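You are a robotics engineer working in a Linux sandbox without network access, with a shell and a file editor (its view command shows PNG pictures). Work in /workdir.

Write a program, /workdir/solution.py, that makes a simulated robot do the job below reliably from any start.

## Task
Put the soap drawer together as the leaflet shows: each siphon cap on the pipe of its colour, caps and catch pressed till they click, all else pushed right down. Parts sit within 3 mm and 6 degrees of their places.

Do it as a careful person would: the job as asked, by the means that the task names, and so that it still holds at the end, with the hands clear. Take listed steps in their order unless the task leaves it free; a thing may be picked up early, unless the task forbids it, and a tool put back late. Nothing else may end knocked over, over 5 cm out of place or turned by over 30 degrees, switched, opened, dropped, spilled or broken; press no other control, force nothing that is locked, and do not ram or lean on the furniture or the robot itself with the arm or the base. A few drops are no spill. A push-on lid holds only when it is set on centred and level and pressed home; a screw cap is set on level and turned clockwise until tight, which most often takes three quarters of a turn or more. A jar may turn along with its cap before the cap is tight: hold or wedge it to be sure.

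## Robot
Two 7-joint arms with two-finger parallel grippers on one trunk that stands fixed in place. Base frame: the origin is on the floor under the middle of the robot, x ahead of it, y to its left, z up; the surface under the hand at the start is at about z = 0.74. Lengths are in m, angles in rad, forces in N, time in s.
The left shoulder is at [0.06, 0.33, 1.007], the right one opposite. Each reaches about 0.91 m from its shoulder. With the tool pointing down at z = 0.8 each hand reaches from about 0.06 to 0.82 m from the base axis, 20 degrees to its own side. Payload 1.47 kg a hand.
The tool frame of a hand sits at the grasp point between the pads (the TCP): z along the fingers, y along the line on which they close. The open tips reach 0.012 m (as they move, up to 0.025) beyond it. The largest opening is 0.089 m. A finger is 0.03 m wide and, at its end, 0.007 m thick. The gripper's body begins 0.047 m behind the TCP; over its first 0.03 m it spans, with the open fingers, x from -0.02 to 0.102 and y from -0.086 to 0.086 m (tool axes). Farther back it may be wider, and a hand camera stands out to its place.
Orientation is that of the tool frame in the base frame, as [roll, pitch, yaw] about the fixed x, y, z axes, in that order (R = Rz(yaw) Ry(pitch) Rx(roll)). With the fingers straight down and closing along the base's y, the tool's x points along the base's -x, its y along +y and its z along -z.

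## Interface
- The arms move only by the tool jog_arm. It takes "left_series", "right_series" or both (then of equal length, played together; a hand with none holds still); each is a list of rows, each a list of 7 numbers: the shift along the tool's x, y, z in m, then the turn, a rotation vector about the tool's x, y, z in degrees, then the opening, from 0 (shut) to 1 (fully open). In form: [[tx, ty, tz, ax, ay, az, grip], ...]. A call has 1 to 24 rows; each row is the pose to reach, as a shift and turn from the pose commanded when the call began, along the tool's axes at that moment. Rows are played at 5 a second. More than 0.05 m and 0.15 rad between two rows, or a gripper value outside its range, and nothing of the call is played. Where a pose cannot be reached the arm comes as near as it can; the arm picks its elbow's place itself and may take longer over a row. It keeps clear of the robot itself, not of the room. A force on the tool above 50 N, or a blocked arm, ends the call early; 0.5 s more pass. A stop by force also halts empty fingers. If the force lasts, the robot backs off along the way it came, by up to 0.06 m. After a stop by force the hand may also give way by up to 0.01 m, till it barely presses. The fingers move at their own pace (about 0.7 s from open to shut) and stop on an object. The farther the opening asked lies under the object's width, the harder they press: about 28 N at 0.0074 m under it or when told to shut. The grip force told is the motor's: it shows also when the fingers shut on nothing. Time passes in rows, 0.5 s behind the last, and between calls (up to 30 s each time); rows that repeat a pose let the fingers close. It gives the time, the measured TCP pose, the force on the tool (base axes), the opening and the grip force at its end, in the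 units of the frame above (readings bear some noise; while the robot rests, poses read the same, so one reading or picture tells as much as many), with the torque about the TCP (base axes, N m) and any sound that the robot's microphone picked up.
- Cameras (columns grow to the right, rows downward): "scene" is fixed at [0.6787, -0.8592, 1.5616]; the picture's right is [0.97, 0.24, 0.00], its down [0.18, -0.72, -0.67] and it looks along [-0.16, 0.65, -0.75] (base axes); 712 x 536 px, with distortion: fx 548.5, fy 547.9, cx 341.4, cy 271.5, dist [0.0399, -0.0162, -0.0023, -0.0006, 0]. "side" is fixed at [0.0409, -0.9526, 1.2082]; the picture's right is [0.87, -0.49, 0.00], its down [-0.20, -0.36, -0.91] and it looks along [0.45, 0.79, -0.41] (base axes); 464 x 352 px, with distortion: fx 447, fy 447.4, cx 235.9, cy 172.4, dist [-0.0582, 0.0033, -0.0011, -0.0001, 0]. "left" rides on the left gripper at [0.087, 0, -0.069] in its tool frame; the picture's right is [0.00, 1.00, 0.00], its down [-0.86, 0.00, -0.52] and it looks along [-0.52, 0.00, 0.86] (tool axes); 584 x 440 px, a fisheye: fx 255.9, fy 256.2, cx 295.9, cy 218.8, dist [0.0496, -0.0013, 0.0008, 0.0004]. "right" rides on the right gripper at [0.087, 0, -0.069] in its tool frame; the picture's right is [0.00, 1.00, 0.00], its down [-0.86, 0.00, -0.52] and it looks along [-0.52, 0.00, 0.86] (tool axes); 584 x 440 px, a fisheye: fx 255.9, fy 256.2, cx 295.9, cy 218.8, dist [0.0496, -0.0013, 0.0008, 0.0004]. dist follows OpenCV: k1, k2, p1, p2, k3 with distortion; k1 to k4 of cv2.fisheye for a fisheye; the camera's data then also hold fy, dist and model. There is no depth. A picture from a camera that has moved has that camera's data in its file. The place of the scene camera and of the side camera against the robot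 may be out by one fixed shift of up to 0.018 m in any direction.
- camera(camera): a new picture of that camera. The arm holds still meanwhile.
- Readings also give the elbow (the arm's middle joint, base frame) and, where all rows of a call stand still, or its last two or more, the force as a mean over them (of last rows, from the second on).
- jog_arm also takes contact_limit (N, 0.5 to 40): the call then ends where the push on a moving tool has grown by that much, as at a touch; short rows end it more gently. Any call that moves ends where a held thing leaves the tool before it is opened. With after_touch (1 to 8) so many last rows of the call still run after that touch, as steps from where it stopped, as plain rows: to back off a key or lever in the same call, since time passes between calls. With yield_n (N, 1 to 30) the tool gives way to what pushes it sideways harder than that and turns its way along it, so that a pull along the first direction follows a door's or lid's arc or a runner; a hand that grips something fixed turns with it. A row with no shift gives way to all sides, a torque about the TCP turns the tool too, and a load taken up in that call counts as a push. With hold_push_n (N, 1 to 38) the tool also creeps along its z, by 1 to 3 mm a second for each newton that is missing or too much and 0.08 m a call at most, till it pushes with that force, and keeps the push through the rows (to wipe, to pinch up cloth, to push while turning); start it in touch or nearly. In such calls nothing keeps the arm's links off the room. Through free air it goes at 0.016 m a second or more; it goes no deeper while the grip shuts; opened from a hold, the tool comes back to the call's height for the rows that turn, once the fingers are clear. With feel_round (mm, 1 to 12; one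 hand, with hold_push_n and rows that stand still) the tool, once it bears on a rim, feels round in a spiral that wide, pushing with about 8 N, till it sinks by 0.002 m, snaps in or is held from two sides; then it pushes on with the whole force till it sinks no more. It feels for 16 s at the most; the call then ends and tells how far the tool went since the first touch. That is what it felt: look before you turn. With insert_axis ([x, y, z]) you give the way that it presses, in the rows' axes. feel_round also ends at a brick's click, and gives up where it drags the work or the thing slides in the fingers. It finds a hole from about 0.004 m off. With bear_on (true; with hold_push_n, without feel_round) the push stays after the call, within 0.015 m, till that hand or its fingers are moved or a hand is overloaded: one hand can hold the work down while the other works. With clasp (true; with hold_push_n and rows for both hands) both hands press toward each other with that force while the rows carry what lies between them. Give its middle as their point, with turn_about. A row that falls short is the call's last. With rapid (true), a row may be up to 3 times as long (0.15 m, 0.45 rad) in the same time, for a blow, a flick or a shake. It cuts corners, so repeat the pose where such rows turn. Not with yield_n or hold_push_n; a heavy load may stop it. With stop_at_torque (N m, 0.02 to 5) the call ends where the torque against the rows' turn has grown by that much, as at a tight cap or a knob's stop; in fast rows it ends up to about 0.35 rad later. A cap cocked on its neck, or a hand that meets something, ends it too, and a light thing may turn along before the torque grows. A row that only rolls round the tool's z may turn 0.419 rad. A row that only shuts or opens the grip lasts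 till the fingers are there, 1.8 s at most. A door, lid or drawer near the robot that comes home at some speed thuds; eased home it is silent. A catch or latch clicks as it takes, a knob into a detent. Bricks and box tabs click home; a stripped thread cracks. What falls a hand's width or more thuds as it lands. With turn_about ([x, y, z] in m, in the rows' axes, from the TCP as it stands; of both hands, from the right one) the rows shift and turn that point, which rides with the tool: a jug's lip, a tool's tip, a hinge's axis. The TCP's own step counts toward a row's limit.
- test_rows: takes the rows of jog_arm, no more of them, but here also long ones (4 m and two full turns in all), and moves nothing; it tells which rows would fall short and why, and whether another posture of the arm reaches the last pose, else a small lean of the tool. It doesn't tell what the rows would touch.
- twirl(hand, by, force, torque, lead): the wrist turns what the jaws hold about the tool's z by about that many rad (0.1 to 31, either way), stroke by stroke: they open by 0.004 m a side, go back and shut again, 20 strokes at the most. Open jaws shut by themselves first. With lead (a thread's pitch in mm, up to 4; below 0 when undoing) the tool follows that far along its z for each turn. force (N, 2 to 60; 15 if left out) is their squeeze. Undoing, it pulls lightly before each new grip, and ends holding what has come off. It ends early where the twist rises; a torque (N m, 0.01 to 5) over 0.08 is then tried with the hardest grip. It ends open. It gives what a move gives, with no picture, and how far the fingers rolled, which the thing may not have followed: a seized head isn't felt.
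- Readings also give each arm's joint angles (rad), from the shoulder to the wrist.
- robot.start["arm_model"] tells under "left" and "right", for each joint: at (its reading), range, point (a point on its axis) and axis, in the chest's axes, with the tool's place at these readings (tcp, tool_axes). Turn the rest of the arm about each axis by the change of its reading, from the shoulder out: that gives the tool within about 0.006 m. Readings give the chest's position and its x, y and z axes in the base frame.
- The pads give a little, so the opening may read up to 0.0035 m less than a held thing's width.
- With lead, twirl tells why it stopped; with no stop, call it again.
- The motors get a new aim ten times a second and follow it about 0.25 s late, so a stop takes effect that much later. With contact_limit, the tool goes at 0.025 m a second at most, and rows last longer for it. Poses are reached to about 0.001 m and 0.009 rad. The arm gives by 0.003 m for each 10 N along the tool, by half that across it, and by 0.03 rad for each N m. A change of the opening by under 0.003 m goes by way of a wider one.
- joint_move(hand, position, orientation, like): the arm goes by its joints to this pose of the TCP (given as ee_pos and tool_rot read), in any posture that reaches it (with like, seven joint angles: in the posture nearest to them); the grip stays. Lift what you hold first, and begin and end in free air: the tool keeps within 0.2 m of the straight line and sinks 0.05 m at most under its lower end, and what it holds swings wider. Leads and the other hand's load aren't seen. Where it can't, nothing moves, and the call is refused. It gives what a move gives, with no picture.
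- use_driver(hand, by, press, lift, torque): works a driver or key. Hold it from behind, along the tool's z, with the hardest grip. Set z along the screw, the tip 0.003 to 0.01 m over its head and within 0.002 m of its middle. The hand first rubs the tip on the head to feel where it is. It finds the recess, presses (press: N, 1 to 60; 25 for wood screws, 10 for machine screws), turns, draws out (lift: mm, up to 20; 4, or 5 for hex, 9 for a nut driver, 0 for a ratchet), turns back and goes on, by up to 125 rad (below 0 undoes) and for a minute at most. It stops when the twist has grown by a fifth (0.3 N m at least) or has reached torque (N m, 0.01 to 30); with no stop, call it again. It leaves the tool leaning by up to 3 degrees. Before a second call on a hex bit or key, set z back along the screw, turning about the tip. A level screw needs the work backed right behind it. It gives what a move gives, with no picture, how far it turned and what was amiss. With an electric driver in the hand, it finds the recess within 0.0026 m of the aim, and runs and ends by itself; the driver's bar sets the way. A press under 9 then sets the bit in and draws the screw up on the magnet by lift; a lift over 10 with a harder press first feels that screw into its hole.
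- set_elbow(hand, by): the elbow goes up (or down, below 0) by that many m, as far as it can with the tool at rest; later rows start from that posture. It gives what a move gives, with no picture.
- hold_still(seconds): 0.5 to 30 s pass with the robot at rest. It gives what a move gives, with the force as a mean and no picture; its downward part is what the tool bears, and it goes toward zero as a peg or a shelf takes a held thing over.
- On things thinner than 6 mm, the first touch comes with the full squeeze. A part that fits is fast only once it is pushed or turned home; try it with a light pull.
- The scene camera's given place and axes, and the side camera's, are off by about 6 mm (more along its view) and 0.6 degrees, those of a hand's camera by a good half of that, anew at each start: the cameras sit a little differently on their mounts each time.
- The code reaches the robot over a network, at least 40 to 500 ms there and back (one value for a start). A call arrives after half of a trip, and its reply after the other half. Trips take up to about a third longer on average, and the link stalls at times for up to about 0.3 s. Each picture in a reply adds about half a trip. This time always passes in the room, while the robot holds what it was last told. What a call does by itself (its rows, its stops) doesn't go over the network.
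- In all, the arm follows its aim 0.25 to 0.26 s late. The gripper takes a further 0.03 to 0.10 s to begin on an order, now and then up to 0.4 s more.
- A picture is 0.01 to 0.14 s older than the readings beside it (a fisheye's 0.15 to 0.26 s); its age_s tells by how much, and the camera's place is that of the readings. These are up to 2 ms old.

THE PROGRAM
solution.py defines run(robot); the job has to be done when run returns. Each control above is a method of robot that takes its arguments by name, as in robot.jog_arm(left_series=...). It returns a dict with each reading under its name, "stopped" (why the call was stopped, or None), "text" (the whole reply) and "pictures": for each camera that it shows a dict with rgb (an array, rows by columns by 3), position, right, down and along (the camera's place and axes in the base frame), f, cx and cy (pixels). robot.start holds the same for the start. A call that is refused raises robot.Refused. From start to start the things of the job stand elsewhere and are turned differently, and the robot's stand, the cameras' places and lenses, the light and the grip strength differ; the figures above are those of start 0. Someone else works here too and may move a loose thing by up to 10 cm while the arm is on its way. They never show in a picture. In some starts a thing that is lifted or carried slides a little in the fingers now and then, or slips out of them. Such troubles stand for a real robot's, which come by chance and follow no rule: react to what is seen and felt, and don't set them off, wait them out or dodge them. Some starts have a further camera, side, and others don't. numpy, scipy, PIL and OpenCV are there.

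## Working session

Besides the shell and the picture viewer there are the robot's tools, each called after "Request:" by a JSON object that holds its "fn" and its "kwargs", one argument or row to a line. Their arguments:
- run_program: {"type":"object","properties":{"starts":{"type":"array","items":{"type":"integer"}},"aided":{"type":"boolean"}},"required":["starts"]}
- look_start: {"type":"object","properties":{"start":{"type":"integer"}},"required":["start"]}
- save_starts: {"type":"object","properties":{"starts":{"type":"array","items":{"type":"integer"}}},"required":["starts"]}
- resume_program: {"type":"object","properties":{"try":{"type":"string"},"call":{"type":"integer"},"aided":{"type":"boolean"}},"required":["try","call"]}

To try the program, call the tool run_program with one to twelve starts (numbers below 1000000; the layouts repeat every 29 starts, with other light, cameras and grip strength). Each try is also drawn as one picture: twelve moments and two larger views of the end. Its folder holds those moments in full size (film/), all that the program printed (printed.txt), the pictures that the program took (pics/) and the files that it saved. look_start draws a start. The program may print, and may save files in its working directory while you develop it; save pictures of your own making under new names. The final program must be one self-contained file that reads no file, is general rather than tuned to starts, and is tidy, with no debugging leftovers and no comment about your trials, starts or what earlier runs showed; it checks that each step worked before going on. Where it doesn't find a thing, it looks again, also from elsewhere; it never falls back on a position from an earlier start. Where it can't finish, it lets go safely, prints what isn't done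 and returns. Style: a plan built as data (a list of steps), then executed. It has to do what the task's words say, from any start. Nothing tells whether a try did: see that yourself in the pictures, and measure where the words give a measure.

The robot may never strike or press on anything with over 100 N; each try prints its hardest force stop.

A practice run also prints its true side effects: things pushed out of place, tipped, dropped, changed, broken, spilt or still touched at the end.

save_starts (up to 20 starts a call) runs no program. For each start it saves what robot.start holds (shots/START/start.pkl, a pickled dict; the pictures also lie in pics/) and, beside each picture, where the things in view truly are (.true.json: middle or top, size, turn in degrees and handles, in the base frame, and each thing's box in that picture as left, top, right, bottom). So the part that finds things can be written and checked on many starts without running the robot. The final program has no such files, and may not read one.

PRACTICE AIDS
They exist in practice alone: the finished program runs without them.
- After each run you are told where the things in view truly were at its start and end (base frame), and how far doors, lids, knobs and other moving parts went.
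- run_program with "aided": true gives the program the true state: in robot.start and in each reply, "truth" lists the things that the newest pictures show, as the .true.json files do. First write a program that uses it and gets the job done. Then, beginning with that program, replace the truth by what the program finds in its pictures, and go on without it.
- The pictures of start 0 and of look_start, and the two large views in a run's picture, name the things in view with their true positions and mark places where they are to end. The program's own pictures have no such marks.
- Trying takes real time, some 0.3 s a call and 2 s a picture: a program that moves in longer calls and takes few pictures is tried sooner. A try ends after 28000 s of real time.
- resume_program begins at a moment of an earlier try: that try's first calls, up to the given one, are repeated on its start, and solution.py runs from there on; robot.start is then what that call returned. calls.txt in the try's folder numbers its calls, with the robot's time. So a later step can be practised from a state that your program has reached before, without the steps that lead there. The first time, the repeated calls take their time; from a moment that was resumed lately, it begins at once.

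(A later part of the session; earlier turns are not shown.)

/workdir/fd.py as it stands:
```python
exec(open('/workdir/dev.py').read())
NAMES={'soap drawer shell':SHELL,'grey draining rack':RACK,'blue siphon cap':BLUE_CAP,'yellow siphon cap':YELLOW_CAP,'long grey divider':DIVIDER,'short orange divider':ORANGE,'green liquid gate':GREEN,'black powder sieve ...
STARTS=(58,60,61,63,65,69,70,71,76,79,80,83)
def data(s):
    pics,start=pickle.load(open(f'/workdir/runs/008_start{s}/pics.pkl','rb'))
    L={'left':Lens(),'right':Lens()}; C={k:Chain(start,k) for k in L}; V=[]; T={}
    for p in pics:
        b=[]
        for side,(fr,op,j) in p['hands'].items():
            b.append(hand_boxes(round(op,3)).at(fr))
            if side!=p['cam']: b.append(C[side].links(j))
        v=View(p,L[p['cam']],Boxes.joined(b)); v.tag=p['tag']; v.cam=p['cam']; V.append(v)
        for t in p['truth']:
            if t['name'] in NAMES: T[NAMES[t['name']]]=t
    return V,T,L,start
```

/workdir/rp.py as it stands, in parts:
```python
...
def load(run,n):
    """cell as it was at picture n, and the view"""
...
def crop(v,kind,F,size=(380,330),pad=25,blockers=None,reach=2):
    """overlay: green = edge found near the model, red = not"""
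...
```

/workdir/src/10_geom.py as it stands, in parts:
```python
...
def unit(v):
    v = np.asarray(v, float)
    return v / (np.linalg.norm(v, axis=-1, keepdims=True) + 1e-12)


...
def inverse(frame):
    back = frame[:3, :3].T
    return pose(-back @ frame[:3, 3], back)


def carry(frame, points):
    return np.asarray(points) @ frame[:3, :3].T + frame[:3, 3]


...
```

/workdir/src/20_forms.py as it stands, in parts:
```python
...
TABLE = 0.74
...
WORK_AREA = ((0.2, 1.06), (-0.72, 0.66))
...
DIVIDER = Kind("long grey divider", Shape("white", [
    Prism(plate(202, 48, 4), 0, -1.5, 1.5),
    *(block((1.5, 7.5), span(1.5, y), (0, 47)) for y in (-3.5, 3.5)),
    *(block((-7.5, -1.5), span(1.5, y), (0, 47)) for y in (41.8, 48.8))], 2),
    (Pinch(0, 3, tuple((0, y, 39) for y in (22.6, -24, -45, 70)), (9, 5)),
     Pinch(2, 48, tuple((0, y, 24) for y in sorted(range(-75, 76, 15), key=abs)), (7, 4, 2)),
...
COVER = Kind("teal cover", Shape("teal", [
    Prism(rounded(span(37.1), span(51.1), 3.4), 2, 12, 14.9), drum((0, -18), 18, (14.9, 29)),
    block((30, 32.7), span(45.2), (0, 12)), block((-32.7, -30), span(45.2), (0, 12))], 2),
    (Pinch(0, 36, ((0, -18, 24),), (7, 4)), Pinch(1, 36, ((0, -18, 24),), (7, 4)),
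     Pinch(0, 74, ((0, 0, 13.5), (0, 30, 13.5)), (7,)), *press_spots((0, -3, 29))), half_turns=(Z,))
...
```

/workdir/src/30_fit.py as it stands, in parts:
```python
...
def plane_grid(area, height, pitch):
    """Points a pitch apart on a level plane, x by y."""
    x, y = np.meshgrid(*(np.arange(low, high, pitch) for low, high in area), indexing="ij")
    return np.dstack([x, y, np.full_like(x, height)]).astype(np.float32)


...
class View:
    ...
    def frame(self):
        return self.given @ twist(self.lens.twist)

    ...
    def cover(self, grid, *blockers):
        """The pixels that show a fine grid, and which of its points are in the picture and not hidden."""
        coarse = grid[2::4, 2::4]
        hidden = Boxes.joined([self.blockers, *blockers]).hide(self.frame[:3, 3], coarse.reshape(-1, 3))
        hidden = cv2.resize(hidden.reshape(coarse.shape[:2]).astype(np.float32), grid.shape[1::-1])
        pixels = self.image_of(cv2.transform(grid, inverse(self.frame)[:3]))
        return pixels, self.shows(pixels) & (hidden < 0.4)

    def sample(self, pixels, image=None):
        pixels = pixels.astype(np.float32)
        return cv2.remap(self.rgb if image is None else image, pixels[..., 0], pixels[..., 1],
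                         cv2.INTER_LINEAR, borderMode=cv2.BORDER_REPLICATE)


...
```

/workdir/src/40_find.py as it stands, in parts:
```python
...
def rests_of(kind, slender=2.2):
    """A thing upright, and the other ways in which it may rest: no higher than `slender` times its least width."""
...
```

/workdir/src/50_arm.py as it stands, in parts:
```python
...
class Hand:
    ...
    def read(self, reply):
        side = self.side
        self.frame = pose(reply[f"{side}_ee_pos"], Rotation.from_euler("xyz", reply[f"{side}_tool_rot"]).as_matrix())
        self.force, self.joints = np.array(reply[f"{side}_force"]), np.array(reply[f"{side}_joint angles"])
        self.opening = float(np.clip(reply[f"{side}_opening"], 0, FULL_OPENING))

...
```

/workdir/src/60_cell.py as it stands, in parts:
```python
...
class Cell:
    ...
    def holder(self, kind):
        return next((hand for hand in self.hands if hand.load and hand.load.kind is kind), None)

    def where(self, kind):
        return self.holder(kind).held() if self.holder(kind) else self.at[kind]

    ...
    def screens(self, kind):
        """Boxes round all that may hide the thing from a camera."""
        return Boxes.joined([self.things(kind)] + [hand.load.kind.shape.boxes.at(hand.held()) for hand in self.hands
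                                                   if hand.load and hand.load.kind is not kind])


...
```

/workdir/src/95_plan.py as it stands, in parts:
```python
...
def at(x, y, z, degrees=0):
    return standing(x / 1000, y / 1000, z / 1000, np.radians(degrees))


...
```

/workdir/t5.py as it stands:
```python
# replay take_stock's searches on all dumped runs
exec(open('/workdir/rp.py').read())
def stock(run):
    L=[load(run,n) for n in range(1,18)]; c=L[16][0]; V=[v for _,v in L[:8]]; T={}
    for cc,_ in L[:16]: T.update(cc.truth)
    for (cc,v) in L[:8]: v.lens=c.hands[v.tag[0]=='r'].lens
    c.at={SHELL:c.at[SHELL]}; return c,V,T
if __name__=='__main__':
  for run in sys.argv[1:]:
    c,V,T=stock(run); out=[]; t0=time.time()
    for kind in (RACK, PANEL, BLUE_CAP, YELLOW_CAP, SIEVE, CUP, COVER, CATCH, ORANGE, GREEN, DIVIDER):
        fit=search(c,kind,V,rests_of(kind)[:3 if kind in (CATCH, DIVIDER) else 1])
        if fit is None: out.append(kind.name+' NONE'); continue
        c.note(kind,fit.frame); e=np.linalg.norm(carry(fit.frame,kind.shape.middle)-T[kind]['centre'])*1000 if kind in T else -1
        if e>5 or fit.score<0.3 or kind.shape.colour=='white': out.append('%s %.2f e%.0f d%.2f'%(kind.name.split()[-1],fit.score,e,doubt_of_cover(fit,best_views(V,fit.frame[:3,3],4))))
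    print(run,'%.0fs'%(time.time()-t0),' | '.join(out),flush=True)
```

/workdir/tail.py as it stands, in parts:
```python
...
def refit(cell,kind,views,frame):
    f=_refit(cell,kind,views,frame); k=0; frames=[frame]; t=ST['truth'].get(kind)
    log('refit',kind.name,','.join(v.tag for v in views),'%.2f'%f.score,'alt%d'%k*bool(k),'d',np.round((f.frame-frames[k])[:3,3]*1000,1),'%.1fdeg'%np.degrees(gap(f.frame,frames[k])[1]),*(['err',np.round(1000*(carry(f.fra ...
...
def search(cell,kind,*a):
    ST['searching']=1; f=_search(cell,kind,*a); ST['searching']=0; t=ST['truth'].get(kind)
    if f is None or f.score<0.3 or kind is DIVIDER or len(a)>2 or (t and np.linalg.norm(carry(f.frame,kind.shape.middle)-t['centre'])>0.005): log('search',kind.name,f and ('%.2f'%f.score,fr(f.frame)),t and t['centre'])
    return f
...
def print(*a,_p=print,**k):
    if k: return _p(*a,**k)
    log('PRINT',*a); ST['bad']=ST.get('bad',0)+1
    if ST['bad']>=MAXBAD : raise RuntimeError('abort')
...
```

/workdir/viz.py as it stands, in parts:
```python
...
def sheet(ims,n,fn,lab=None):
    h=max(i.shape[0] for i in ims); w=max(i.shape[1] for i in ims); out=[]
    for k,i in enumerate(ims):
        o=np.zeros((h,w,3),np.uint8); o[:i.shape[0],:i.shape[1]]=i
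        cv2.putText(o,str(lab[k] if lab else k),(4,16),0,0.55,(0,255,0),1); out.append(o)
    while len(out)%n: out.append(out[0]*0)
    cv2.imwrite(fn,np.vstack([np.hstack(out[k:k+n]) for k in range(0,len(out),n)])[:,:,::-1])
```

```bash
cd /workdir && python - <<'E'
import json,glob,re
for s in range(29):
    T={}
    for f in glob.glob(f'shots/{s}/pics/*.true.json')+glob.glob(f'shots/{s}/*.true.json'):
        d=json.load(open(f)); d=d if isinstance(d,list) else d.get('things',d)
        for t in d: T[t['name']]=t
    t=T.get('long grey divider'); r=T.get('grey draining rack')
    odd={k[:14]:v.get('tilt') for k,v in T.items() if v.get('tilt') and 'long' not in k}
    runs=[x.split('/')[1] for x in glob.glob('runs/0*') if x[5:8] in ('008','011','012','014') and int(x.split('start')[1])%29==s]
    print(s,t and (t['centre'],t['yaw'],t.get('tilt'),t.get('foot_top_z')),'rack',r and (r['centre'][:2],r['yaw']),odd,runs)
E
```

```text
0 ([0.733, -0.011, 0.748], 106.0, 90, [0.737, 0.758]) rack ([0.575, 0.135], -90.0) {} ['011_start87', '008_start58']
1 ([0.617, 0.317, 0.752], -175.0, 79, [0.74, 0.764]) rack ([0.473, 0.296], -83.0) {} []
2 ([0.871, 0.325, 0.747], 91.0, 90, [0.74, 0.755]) rack None {} ['012_start118', '014_start147', '008_start60']
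3 ([0.6, 0.131, 0.758], 12.0, 90, [0.734, 0.782]) rack ([0.694, 0.209], -77.0) {} ['008_start61', '012_start119', '014_start148']
4 ([0.423, 0.196, 0.75], -175.0, 101, [0.734, 0.766]) rack ([0.571, 0.217], -91.0) {} []
5 ([0.687, 0.14, 0.747], -82.0, 90, [0.74, 0.755]) rack ([0.489, 0.24], -69.0) {} ['008_start63', '014_start150']
6 ([0.684, 0.295, 0.747], 83.0, 90, [0.74, 0.755]) rack ([0.477, 0.289], -101.0) {} []
7 ([0.645, 0.214, 0.754], -155.0, 90, [0.742, 0.765]) rack ([0.59, 0.216], -68.0) {'red release ca': 90} ['008_start65', '012_start123', '014_start152']
8 ([0.41, 0.271, 0.747], -78.0, 90, [0.74, 0.755]) rack ([0.594, 0.205], -95.0) {} ['011_start95']
9 ([0.781, 0.42, 0.752], -94.0, 102, [0.734, 0.77]) rack None {} []
10 ([0.692, 0.259, 0.747], -71.0, 90, [0.74, 0.755]) rack ([0.477, 0.239], -98.0) {} []
11 ([0.528, 0.098, 0.753], 76.0, 104, [0.74, 0.766]) rack ([0.654, 0.16], -108.0) {} ['012_start127', '014_start156', '008_start69']
12 ([0.72, 0.199, 0.752], -121.0, 79, [0.74, 0.764]) rack ([0.619, 0.107], -97.0) {} ['008_start70', '012_start128', '014_start157']
13 ([0.733, 0.292, 0.754], -129.0, 107, [0.734, 0.773]) rack ([0.624, 0.233], -110.0) {} ['008_start71']
14 ([0.414, 0.036, 0.747], 95.0, 90, [0.74, 0.755]) rack ([0.632, 0.269], -107.0) {} []
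15 ([0.595, 0.388, 0.747], 18.0, 90, [0.74, 0.755]) rack ([0.646, 0.194], -89.0) {} ['014_start160']
16 ([0.54, 0.2, 0.752], 96.0, 102, [0.739, 0.765]) rack ([0.549, 0.304], -84.0) {} ['011_start103']
17 ([0.434, 0.222, 0.747], 88.0, 90, [0.74, 0.755]) rack ([0.644, 0.378], -73.0) {} ['014_start162']
18 ([0.547, 0.157, 0.771], -110.0, 17, [0.746, 0.796]) rack ([0.626, 0.217], -92.0) {} ['012_start134', '014_start163', '008_start76']
19 ([0.727, 0.266, 0.747], 95.0, 90, [0.74, 0.755]) rack ([0.545, 0.246], -88.0) {} []
20 ([0.758, 0.055, 0.747], 88.0, 90, [0.74, 0.755]) rack ([0.524, 0.317], -82.0) {} []
21 ([0.827, 0.286, 0.747], -112.0, 90, [0.74, 0.755]) rack ([0.615, 0.211], -88.0) {'red release ca': 90} ['008_start79', '012_start137', '014_start166']
22 ([0.525, 0.117, 0.772], -94.0, 0, [0.748, 0.796]) rack ([0.529, 0.172], -94.0) {} ['011_start109', '008_start80']
23 ([0.393, 0.248, 0.747], -92.0, 90, [0.74, 0.755]) rack ([0.592, 0.367], -100.0) {} []
24 ([0.546, 0.207, 0.772], -89.0, 0, [0.748, 0.796]) rack ([0.545, 0.262], -89.0) {} []
25 ([0.864, 0.179, 0.747], -92.0, 90, [0.74, 0.755]) rack None {} ['014_start170', '012_start141', '008_start83']
26 ([0.712, 0.257, 0.749], -144.0, 93, [0.734, 0.763]) rack ([0.572, 0.179], -96.0) {} []
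27 ([0.621, 0.227, 0.747], -167.0, 90, [0.74, 0.755]) rack ([0.539, 0.381], -67.0) {} []
28 ([0.745, 0.182, 0.755], 102.0, 90, [0.748, 0.763]) rack ([0.625, 0.235], -90.0) {} ['014_start173']
```

```bash
cd /workdir && cat > q3.py <<'E'
exec(open('t5.py').read().split("if __name__")[0])
run='014_start163'
c,V,T=stock(run)
c2,_=load(run,29); c.at=load(run,17)[0].at
print(np.round(c.ground.back_row.middle[:,0]-c.ground.back_row.half[:,0],2))
print(np.round(c.ground.back_row.middle[:,1],2))
_adjust=adjust
def adjust(fits,views,reaches,**k):
    f0=fits[0].frame.copy(); r=_adjust(fits,views,reaches,**k)
    if len(reaches)>1: print(np.round(carry(f0,DIVIDER.shape.middle),3),np.round(f0[2,:3],2),'->',np.round(carry(fits[0].frame,DIVIDER.shape.middle),3),np.round(fits[0].frame[2,:3],2),'%.2f'%fits[0].score)
    return r
del c.at[DIVIDER]
f=search(c,DIVIDER,V,rests_of(DIVIDER)[:3]); print(f.score)
g=c.ground.grid; im=[]
for v in V[:4]:
    px,sh=v.cover(plane_grid(WORK_AREA,TABLE,0.002)); o=(v.sample(px)*255*sh[...,None]).astype(np.uint8)
    m=cv2.resize((c.ground.inland>0).astype(np.uint8),o.shape[1::-1]); cs,_=cv2.findContours(m,cv2.RETR_LIST,cv2.CHAIN_APPROX_SIMPLE); o=np.ascontiguousarray(o); cv2.drawContours(o,cs,-1,(255,0,0),1); im.append(o[::-1,::-1].copy())
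sheet(im,2,'v/a.png')
E
python q3.py
```

```text
[1.   1.   1.   1.   1.   1.   1.   1.   1.   1.   1.   1.   1.   1.   1.   1.   1.   1.   0.88 0.87 0.87 0.88 0.88 0.88 0.88 0.89 0.9  0.9  0.9  0.9  0.9  0.91 0.91
 0.92 0.99 1.   1.   1.   1.   1.   1.   1.   1.   1.   1.   1.  ]
[-0.71 -0.68 -0.65 -0.62 -0.59 -0.56 -0.53 -0.5  -0.47 -0.44 -0.41 -0.38 -0.35 -0.32 -0.29 -0.26 -0.23 -0.2  -0.17 -0.14 -0.11 -0.08 -0.05 -0.02  0.01  0.04  0.07  0.1
  0.13  0.16  0.19  0.22  0.25  0.28  0.31  0.34  0.37  0.4   0.43  0.46  0.49  0.52  0.55  0.58  0.61  0.64]
[0.887 0.08  0.764] [0. 0. 1.] -> [0.886 0.082 0.77 ] [-0.06  0.    1.  ] 0.34
[0.896 0.161 0.764] [0. 0. 1.] -> [0.894 0.157 0.77 ] [ 0.01 -0.    1.  ] 0.34
[ 0.875 -0.049  0.764] [0. 0. 1.] -> [ 0.873 -0.05   0.769] [-0.08  0.01  1.  ] 0.33
[0.734 0.338 0.747] [-1.  0.  0.] -> [0.731 0.342 0.746] [-1.   -0.03 -0.02] 0.03
[0.53  0.347 0.747] [-1.  0.  0.] -> [0.527 0.348 0.747] [-1.   -0.01  0.01] 0.06
[0.461 0.287 0.747] [-1.  0.  0.] -> [0.459 0.286 0.749] [-1.    0.01  0.01] 0.06
[0.728 0.296 0.747] [1. 0. 0.] -> [0.729 0.296 0.745] [ 1.    0.   -0.01] 0.03
[0.731 0.296 0.747] [1. 0. 0.] -> [0.73  0.296 0.745] [ 1.   -0.   -0.02] 0.03
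[0.749 0.275 0.747] [1. 0. 0.] -> [0.747 0.272 0.748] [1.   0.01 0.02] 0.08
[0.548 0.166 0.772] [0. 0. 1.] -> [0.547 0.161 0.773] [ 0.1  -0.    0.99] 0.33
[0.548 0.166 0.772] [0. 0. 1.] -> [0.548 0.162 0.773] [-0.05  0.    1.  ] 0.29
[0.587 0.151 0.772] [0. 0. 1.] -> [0.591 0.149 0.774] [ 0.04 -0.03  1.  ] 0.17
[0.892 0.142 0.77 ] [-0.06  0.    1.  ] -> [0.89  0.142 0.771] [-0.1   0.01  0.99] 0.32
[0.89  0.127 0.77 ] [-0.06  0.    1.  ] -> [0.89  0.128 0.771] [-0.08  0.    1.  ] 0.32
[0.889 0.112 0.77 ] [-0.06  0.    1.  ] -> [0.889 0.112 0.771] [-0.06  0.    1.  ] 0.33
[0.887 0.097 0.77 ] [-0.06  0.    1.  ] -> [0.887 0.099 0.771] [-0.07  0.    1.  ] 0.34
[0.886 0.082 0.77 ] [-0.06  0.    1.  ] -> [0.886 0.083 0.771] [-0.04  0.    1.  ] 0.35
[0.884 0.068 0.77 ] [-0.06  0.    1.  ] -> [0.884 0.067 0.771] [-0.06  0.    1.  ] 0.33
[0.883 0.053 0.77 ] [-0.06  0.    1.  ] -> [0.883 0.051 0.771] [-0.04  0.    1.  ] 0.34
[0.882 0.038 0.77 ] [-0.06  0.    1.  ] -> [0.882 0.039 0.77 ] [-0.07  0.    1.  ] 0.33
[0.88  0.023 0.77 ] [-0.06  0.    1.  ] -> [0.881 0.026 0.77 ] [-0.05  0.01  1.  ] 0.32
0.34893646314683574
```

View /workdir/v/a.png

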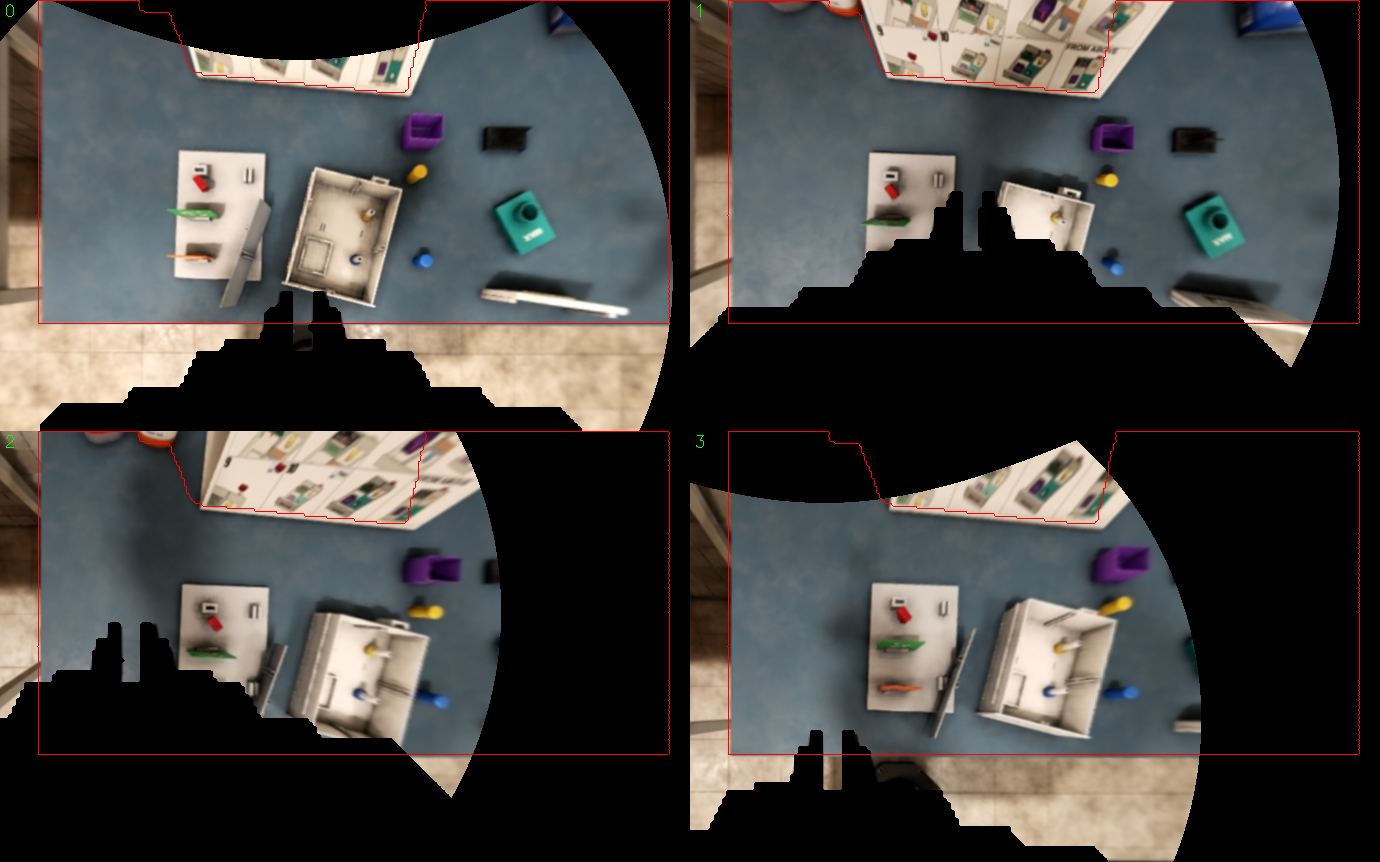

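```bash
cd /workdir && cat > q4.py <<'E'
exec(open('rp.py').read())
run='014_start157'; ims=[]
for ns in ((38,39,40),(43,44,45),(56,57,58)):
    c,_=load(run,ns[-1]); V=[load(run,n)[1] for n in ns]
    for w in V: w.lens=c.hands[w.tag[0]=='r'].lens
    f=refit(c,DIVIDER,V,c.at[DIVIDER]); F=f.frame
    print(np.round(F[2],3),f.score,c.truth[DIVIDER],[np.round(unit(carry(inverse(F),w.frame[:3,3])-DIVIDER.shape.middle),2) for w in V])
    ims+=[crop(w,DIVIDER,F,size=(520,380),pad=15,blockers=c.screens(DIVIDER)) for w in V]
sheet(ims,3,'v/a.png')
E
python q4.py
```

```text
[-0.997 -0.005 -0.076  0.75 ] 0.5869216497758963 {'name': 'long grey divider', 'centre': [0.739, 0.228, 0.747], 'size': [0.015, 0.202, 0.048], 'yaw': 154.0, 'tilt': 90, 'foot_top_z': [0.74, 0.755]} [array([-0.63, -0.46, -0.63]), array([-0.61, -0.79,  0.07]), array([-0.92,  0.39,  0.01])]
[-0.998  0.     0.065  0.747] 0.5165748091186781 {'name': 'long grey divider', 'centre': [0.766, 0.266, 0.747], 'size': [0.015, 0.202, 0.048], 'yaw': 150.0, 'tilt': 90, 'foot_top_z': [0.74, 0.755]} [array([-0.46,  0.15,  0.88]), array([-0.8 , -0.53, -0.29]), array([-0.98,  0.19,  0.01])]
[-0.998 -0.002  0.068  0.747] 0.49039791144655465 {'name': 'long grey divider', 'centre': [0.777, 0.292, 0.747], 'size': [0.015, 0.202, 0.048], 'yaw': 166.0, 'tilt': 90, 'foot_top_z': [0.74, 0.755]} [array([-0.48, -0.04,  0.88]), array([-0.81, -0.42, -0.41]), array([-0.98,  0.18,  0.  ])]
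```

View /workdir/v/a.png

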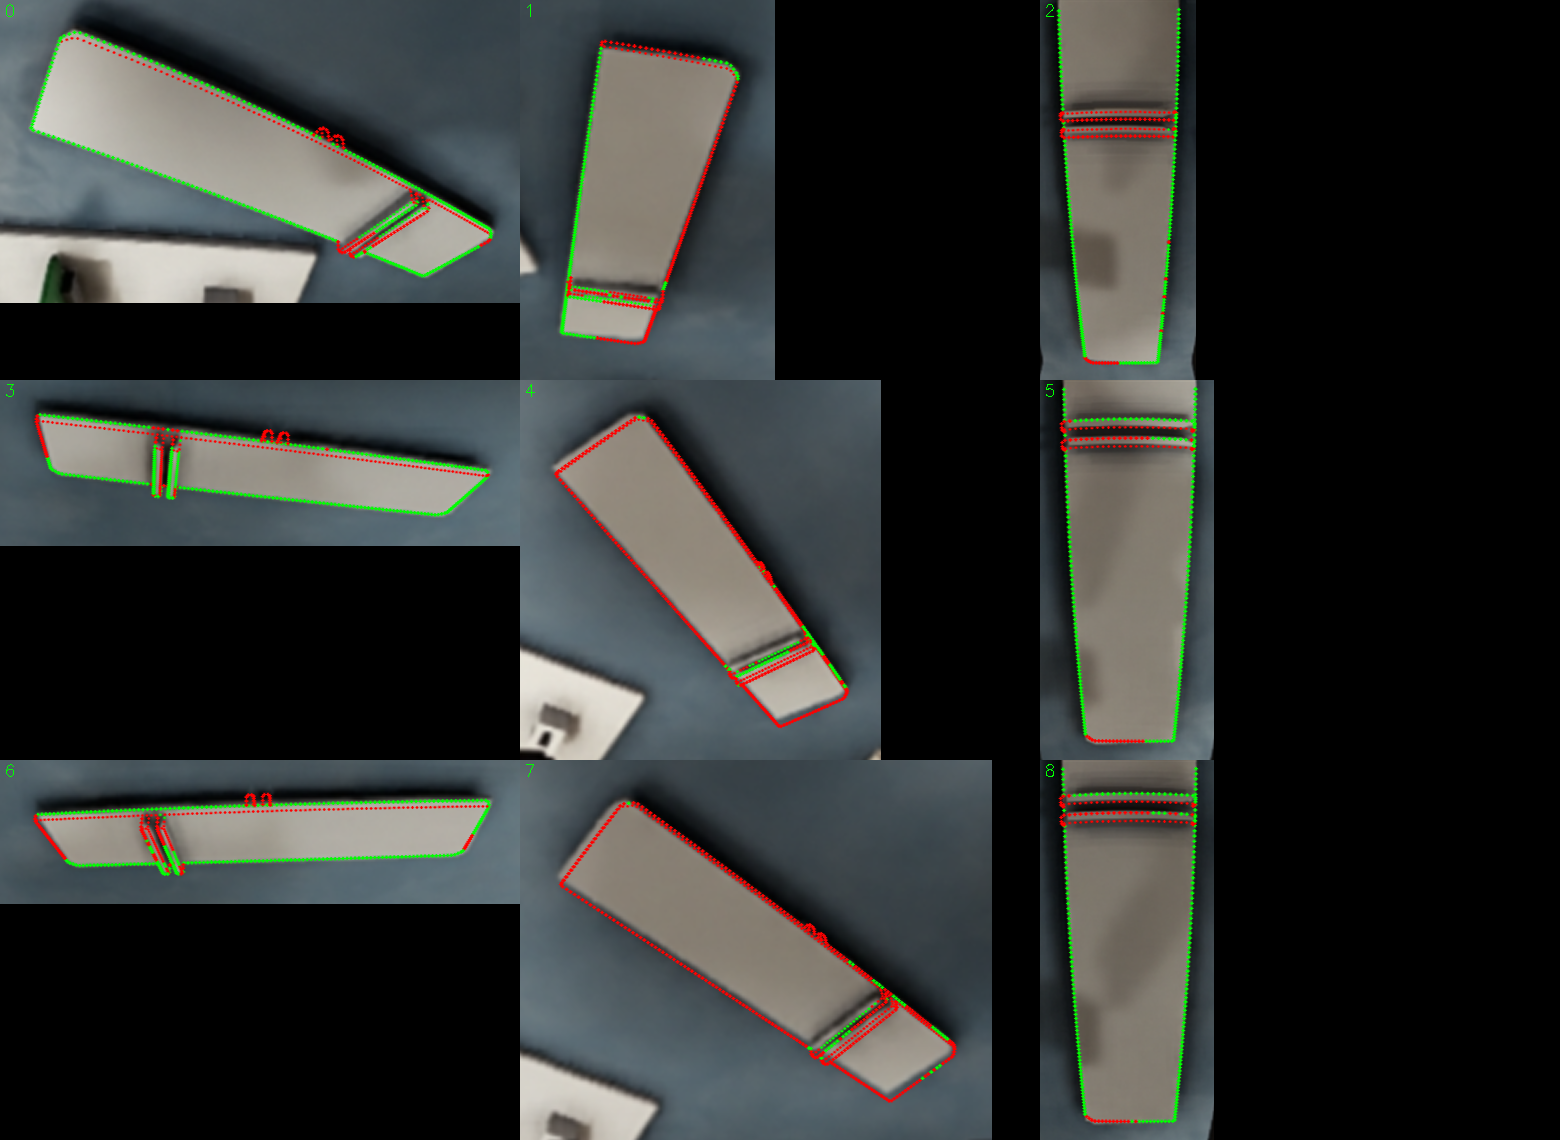

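```bash
cd /workdir && for s in 157 173; do echo == $s; awk '/DONE purple/{f=1} f{print} /DONE teal/{exit}' runs/014_start$s/log.txt | grep -v -E "TROUBLE|regroup" | cut -c1-190 | awk '{$1=$1};1' | sed -n 1,48p; done; echo; for f in runs/01[124]_*/log.txt; do echo -n "${f:5:12} "; awk '/insert teal/{f=1} f&&/refit shell|gauge|feel|=> seen/{print} /DONE teal/{exit}' $f | head -6 | sed -e 's/.*err/e/' -e 's/.*feel 5.0/f/' -e 's/left.*z/z/' -e 's/.*seen True//' | tr '\n' ' ' | tr -s ' '; awk '/insert teal/{f=1} f&&/=> seen/{print; exit}' $f | sed 's/.*seen//' ; done
```

```text
== 157
576 886 ==== DONE purple cup
576 886 carry_out
576 886 locate teal cover
579 892 refit teal cover r105 0.41 d [ 0. -2. 0.] 0.5deg err [-2. -0. 0.]
579 892 seize teal cover [r w36 o52 t0 c0.16]
582 895 refit teal cover r106 0.76 d [ 1.8 0.8 -0.3] 0.1deg err [0. 1. 0.]
582 895 refit teal cover r106,r105 0.49 d [ 1.9 0.7 -0.3] 0.1deg err [0. 1. 0.]
585 899 feel 5.0 True left [ 0.5 -0.3 1.1] F [ 0.1 -0.6 -0.1]
588 902 opening 0.0 -> 35.9 F [0. 0. 1.7]
589 904 insert teal cover [r w36 o50 t0 c0.00]
596 915 refit shell r107,l108 0.49 d [2.5 0.4 0.4] 0.0deg err [ 1. 2. -0.]
596 915 gauge r107,l108 0.42 [0.33, 0.42, 0.41, 0.45, 0.2, 0.19] 0.45 [-2.3 0.5 0.4] r[-0.2 -0.4 -1.6] err [-2. -0. -0.]
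598 920 feel 5.0 True left [ 0.6 0.9 -0.1] F [ 0.5 -0.1 -0.4] z54.8
603 924 feel 5.0 False left [-0. 1.1 12.8] F [-0.2 0. 1.5] z50.8
604 929 ~ jog_arm stopped in row 2 (right hand): it sank and bears again, or is held from two sides; the commanded pose is now the measure {'the right tool went since the first touch':
604 929 push 10.0 {'feel_round': 3} F [1.5 0. 0.8] tool [ 533.8 -157.9 824.9] z42.6
605 931 push 10.0 F [-2.5 -1.9 10.9] tool [ 534.6 -157.2 824.6] z42.3
606 933 push 15.0 F [-3. -1.8 13.8] tool [ 534.6 -157. 824.6] z42.4
607 934 push 1.0 F [-0.3 0. 0.3] tool [ 533.9 -157.8 824.9] z42.6
608 935 opening 50.0 -> 50.2 F [-0.7 -0.4 1.4]
609 938 clicked False
609 938 inspect teal cover
615 945 refit shell r109,r110 0.65 d [-0.6 -1.2 0.1] 0.3deg err [-0. 1. 0.]
615 945 refit teal cover r109,r110 0.51 d [1.2 0.5 1.6] 5.7deg err [-3. 0. -1.]
615 945 => seen True off [-0.2 1.3 4.2] r[5.7 0.3 0.6] [0.24 4.12 5.73]
615 945 press teal cover
623 958 feel 5.0 False left [ 0.4 0.9 10. ] F [ 0.1 0.2 -0.1]
624 960 push 10.0 F [-3.4 0.5 9.7] tool [ 543.1 -153.6 837.6]
625 962 push 15.0 F [-4.2 -1.3 14.4] tool [ 543.4 -153.4 837.5]
626 963 push 1.0 F [-0.3 0.1 1.3] tool [ 542.4 -154.2 837.7]
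627 965 inspect teal cover
633 972 refit shell r111,r112 0.64 d [ 0.5 -0.6 0.1] 0.0deg err [-1. 0. 0.]
633 972 refit teal cover r111,r112 0.52 d [ 2.9 -0.3 2. ] 1.7deg err [-1. -0. 1.]
633 972 => seen True off [0.7 4. 6.2] r[ 5.5 -1.3 -0.1] [2.65 6.09 5.69]
633 972 press teal cover
638 981 feel 5.0 False left [-0.3 1.3 10.1] F [ 1. -0.1 -0.6]
639 983 push 10.0 F [-1. 0.2 8. ] tool [ 546.2 -152.6 837.8]
640 984 push 15.0 F [-3.5 -1.7 14.4] tool [ 546.2 -152.6 837.7]
641 986 push 1.0 F [-0.9 0.3 1.8] tool [ 545.1 -153.6 837.9]
642 988 inspect teal cover
648 995 refit shell r113,r114 0.65 d [0.8 0.1 0. ] 0.0deg err [-0. -0. 0.]
648 995 refit teal cover r113,r114 0.50 d [ 0. -0. -0.2] 0.4deg err [-1. -0. 1.]
648 995 => seen True off [0.7 4.1 6. ] r[ 5.4 -1.2 -0.4] [2.74 5.92 5.5 ]
648 995 seize teal cover [r w36 o52 t5 c0.02]
651 1001 refit teal cover r115 0.66 d [-2. 1. -0.7] 2.1deg err [-3. 0. -0.]
651 1001 refit teal cover r115,r113,r114 0.43 d [-1.1 0.2 0.5] 1.8deg err [-3. -0. 1.]
653 1004 feel 5.0 True left [-1.2 1.1 0.2] F [ 1.1 -0.2 -0.1]
656 1007 opening 0.0 -> 36.0 F [ 0.4 -0.6 0.7]
== 173
599 873 ==== DONE purple cup
599 873 carry_out
599 873 locate teal cover
602 878 refit teal cover r88 0.81 d [ 0. -0.9 -2.5] 2.5deg err [-0. -0. 2.]
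602 878 seize teal cover [r w36 o52 t1 c0.05]
605 883 refit teal cover r89 0.63 d [-1.2 1.2 -1.1] 1.5deg err [-1. 1. 0.]
605 883 refit teal cover r89,r88 0.46 d [-0.4 -0.4 -1. ] 1.5deg err [-1. -0. 1.]
609 888 feel 5.0 True left [-0. 1. -0.7] F [-0.2 0.9 -0.2]
611 890 opening 0.0 -> 35.8 F [0.3 0.1 0.3]
612 892 insert teal cover [r w36 o50 t0 c0.12]
621 906 refit shell r90,l91 0.58 d [ 2.2 0.5 -0.5] 0.2deg err [1. 1. 0.]
621 906 gauge r90,l91 0.41 [0.41, 0.42, 0.41, 0.43, 0.08, 0.22] 0.44 [-0.4 -0.1 -0.8] r[-0.5 0.7 -0.1] err [ 1. -1. 1.]
623 911 feel 5.0 True left [ 0.4 0.4 -0.1] F [-0.8 -1. -0.7] z55.1
630 918 feel 5.0 False left [-0.7 0.1 14.5] F [ 0. -0.1 0.3] z52.6
631 923 ~ jog_arm stopped in row 2 (right hand): it sank and bears again, or is held from two sides; the commanded pose is now the measure {'the right tool went since the first touch':
631 923 push 10.0 {'feel_round': 3} F [ 0.1 -0.3 0.4] tool [471.2 -29.4 828.7] z47.5
636 926 refit shell r92,l93 0.60 d [-0.3 -0.8 0.2] 0.1deg err [1. 0. 0.]
636 926 gauge r92,l93 0.43 [0.28, 0.25, 0.26, 0.39, 0.06, 0.16] 0.43 [-1.8 -0.2 0.1] r[-0.2 6. 0.8] err [ 1. -1. 0.]
636 926 clicked False
636 926 insert teal cover [r w36 o50 t7 c0.12]
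642 933 refit shell r94,l95 0.61 d [-0.2 0.2 -0.2] 0.1deg err [1. 0. 0.]
642 933 gauge r94,l95 0.33 [0.28, 0.27, 0.29, 0.28, 0.11, 0.26] 0.33 [4.8 1.2 1.2] r[ 0.4 -1.2 -0.2] err [-3. -0. -1.]
644 938 feel 5.0 True left [-0.2 -0.5 0.6] F [-0.4 0.1 0.6] z55.9
651 945 feel 5.0 False left [0.2 0.1 4.2] F [-0.2 0.2 0.6] z42.5
652 947 push 10.0 F [-0.5 -1.3 8.8] tool [475.9 -26.3 824.9] z42.3
653 949 push 15.0 F [-3.7 -3.3 13.3] tool [476.2 -26. 824.7] z42.1
654 950 push 1.0 F [-0.8 0.5 0. ] tool [474.8 -26.7 824.8] z42.2
655 952 opening 50.0 -> 50.0 F [ 0.4 0.2 -1. ]
656 954 clicked False
656 954 inspect teal cover
664 964 refit shell r96,r97 0.56 d [0.8 1.3 0.2] 0.2deg err [1. 1. 0.]
664 964 refit teal cover r96,r97 0.67 d [ 5. -0.3 2.8] 6.3deg err [ 1. 0. -0.]
664 964 => seen True off [0.3 5. 5. ] r[6.3 0.3 0.3] [3.44 4.89 6.3 ]
664 964 press teal cover
672 977 feel 5.0 False left [-0.1 -0.2 8.2] F [-0.2 0.3 1.1]
673 979 push 10.0 F [-3.2 1.5 11.9] tool [489.2 -27.2 838.5]
674 981 push 15.0 F [-4.7 3.7 16.2] tool [489.2 -27.6 838.3]
675 982 push 1.0 F [-0.3 -0.4 -0.1] tool [487.5 -25.8 838.9]
676 984 inspect teal cover
684 997 refit shell r98,r99 0.70 d [-0.5 -0.7 0.2] 0.0deg err [-1. -0. 1.]
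684 997 refit teal cover r98,r99 0.59 d [-0.9 0.6 0.1] 0.8deg err [ 0. -1. 0.]
684 997 => seen True off [-0.3 4.1 5.1] r[ 5.7 -0.2 0.5] [2.72 5.03 5.7 ]
684 997 press teal cover
691 1010 feel 5.0 False left [ 1.2 -1.6 9.9] F [-0.1 0.8 0.6]
692 1012 push 10.0 F [-2.3 2.6 10.6] tool [489.6 -29.6 837.8]
693 1014 push 15.0 F [-2.6 4. 15.1] tool [490.2 -30. 837.8]
694 1016 push 1.0 F [-0.4 0.7 1.1] tool [488.5 -28.5 838.3]
695 1017 inspect teal cover

011_start103 e [-0. -1. -0.] 430 754 gauge r73,l74 True [0.42, 0.08, 0.2, 0.45] 0.45 [ 1.1 1.2 -0.6] r[ 0.4 -0.2 0. ] f True z55.4 f False z47.6 e [-0. -1. -0.] 442 768 gauge r75,l76 True [0.55] 0.55 [ 1.6 -0.2 -0.2] r[-0.7 -5.4 -0.6]  True off [-0.2  0.4 -0.8] r[ 0.5 -0.1  0.1] [ 0.38 -0.76  0.51]
011_start109 e [1. 0. 0.] 447 679 gauge r72,l73 True [0.54] 0.54 [-0.8 -0. 1.1] r[-0.7 0.5 0.1] f True z55.9 f True z39.3 e [ 1. -0. 0.] off [ 0.6 -0.1 -0.7] r[ 0.9 -1.2 -0.5] [ 0.43 -0.66 1.58]  True off [ 0.6 -0.1 -0.7] r[ 0.9 -1.2 -0.5] [ 0.43 -0.66  1.58]
011_start87/ e [ 1. 1. -0.] 523 979 gauge r82,l83 True [0.44, 0.06, 0.15, 0.46] 0.46 [ 0.1 -0.7 -0.2] r[-0.7 0.3 -0. ] f True z53.7 f False z40.0 e [-2. 0. -0.] off [ 0.3 -0. -0. ] r[ 0.3 -0.3 -0.8] [ 0.22 -0.04 0.89]  True off [ 0.3 -0.  -0. ] r[ 0.3 -0.3 -0.8] [ 0.22 -0.04  0.89]
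011_start95/ 012_start118 012_start119 012_start123 e [0. 1. 1.] e [2. 1. 1.] f True z55.4 f False z41.4 e [ 1. 1. -0.] off [0. 0.1 0.6] r[-0.1 0.9 0.1] [0.3 0.56 0.93]  True off [0.  0.1 0.6] r[-0.1  0.9  0.1] [0.3  0.56 0.93]
012_start127 012_start128 012_start134 e [ 0. -1. -0.] e [ 0. -0. -1.] f True z54.5 f False z39.7 e [-0. -1. -0.] off [ 0.2 -1.2 -0.6] r[ 0.2 -0.1 -1. ] [ 1.24 -0.63 0.98]  True off [ 0.2 -1.2 -0.6] r[ 0.2 -0.1 -1. ] [ 1.24 -0.63  0.98]
012_start137 e [-0. 1. -0.] e [-0. -0. 0.] f True z54.4 f True z39.8 e [-1. 1. -0.] off [0.9 0.2 0.1] r[-0. -0.6 0.3] [0.76 0.08 0.65]  True off [0.9 0.2 0.1] r[-0.  -0.6  0.3] [0.76 0.08 0.65]
012_start141 e [1. 1. 0.] e [0. 1. 1.] f True z55.7 f True z41.0 e [1. 1. 0.] off [ 0.7 -0.5 0.5] r[-1.1 0.3 -0.1] [0.77 0.47 1.16]  True off [ 0.7 -0.5  0.5] r[-1.1  0.3 -0.1] [0.77 0.47 1.16]
014_start147 e [ 1. -0. 0.] e [ 1. -0. 1.] f True z55.4 f True z40.8 e [-1. -0. 0.] off [ 0.3 -0.1 0.1] r[-0.1 0.8 0.2] [0.47 0.1 0.87]  True off [ 0.3 -0.1  0.1] r[-0.1  0.8  0.2] [0.47 0.1  0.87]
014_start148 e [ 0. -1. -0.] e [1. 0. 1.] f True z54.1 f True z41.1 e [0. 1. 0.] off [ 1.5 -0.4 1.7] r[ 1.3 -0.4 0.4] [1.63 1.72 1.43]  True off [ 1.5 -0.4  1.7] r[ 1.3 -0.4  0.4] [1.63 1.72 1.43]
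014_start150 e [0. 1. 0.] e [1. 1. 1.] f True z55.5 f True z40.7 e [-0. 1. -0.] off [0.7 0.1 0.8] r[-0.5 -0.5 0.1] [0.57 0.83 0.72]  True off [0.7 0.1 0.8] r[-0.5 -0.5  0.1] [0.57 0.83 0.72]
014_start152 e [ 1. -1. 0.] e [ 1. -0. -1.] f True z55.2 f True z39.0 e [ 0. -1. -0.] off [ 0.5 -0.3 -0.7] r[0.3 0.4 0. ] [ 0.72 -0.73 0.49]  True off [ 0.5 -0.3 -0.7] r[0.3 0.4 0. ] [ 0.72 -0.73  0.49]
014_start156 e [-1. -0. -0.] e [ 0. -1. -1.] f True z54.9 f True z40.2 e [-1. -1. -1.] off [-0.4 -0.2 -0.9] r[-0. 0.3 0.3] [ 0.44 -0.9 0.46]  True off [-0.4 -0.2 -0.9] r[-0.   0.3  0.3] [ 0.44 -0.9   0.46]
014_start157 e [ 1. 2. -0.] e [-2. -0. -0.] f True z54.8 f False z50.8 604 929 push 10.0 {'feel_round': 3} F [1.5 0. 0.8] tool [ 533.8 -157.9 824.9] z42.6 e [-0. 1. 0.]  True off [-0.2  1.3  4.2] r[5.7 0.3 0.6] [0.24 4.12 5.73]
014_start160 e [ 0. 1. -0.] e [-2. 1. -0.] f True z54.2 f False z40.5 e [-1. 0. 0.] off [-0.4 0.2 0.2] r[0.5 1.2 0.2] [0.17 0.18 1.33]  True off [-0.4  0.2  0.2] r[0.5 1.2 0.2] [0.17 0.18 1.33]
014_start162 e [-0. -1. -0.] e [ 1. -1. 0.] f True z54.2 f False z40.1 e [ 1. 0. -0.] off [0.5 0.1 0.1] r[0. 0. 0.2] [0.47 0.14 0.21]  True off [0.5 0.1 0.1] r[0.  0.  0.2] [0.47 0.14 0.21]
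014_start163 014_start166 e [ 0. 0. -0.] e [ 0. -1. -1.] f True z53.9 f False z39.0 e [-0. 2. -0.] off [0.6 0.1 0.8] r[-0.1 0.4 0. ] [0.75 0.79 0.42]  True off [0.6 0.1 0.8] r[-0.1  0.4  0. ] [0.75 0.79 0.42]
014_start170 014_start173 e [1. 1. 0.] e [ 1. -1. 1.] f True z55.1 f False z52.6 631 923 push 10.0 {'feel_round': 3} F [ 0.1 -0.3 0.4] tool [471.2 -29.4 828.7] z47.5 e [1. 0. 0.]  True off [0.3 5.  5. ] r[6.3 0.3 0.3] [3.44 4.89 6.3 ]
```

```bash
cd /workdir && cat > q5.py <<'E'
exec(open('rp.py').read())
ims=[]
for run,ns in (('014_start157',(105,106,107,108)),('014_start173',(88,89,90,91))):
    for n in ns:
        c,v=load(run,n); F=c.where(COVER)
        if not c.holder(COVER): F=refit(c,COVER,[v],F).frame
        ims.append(crop(v,COVER,F,size=(400,400),pad=15,blockers=c.screens(COVER)))
sheet(ims,4,'v/a.png')
E
python q5.py
```

```text
(no output)
```

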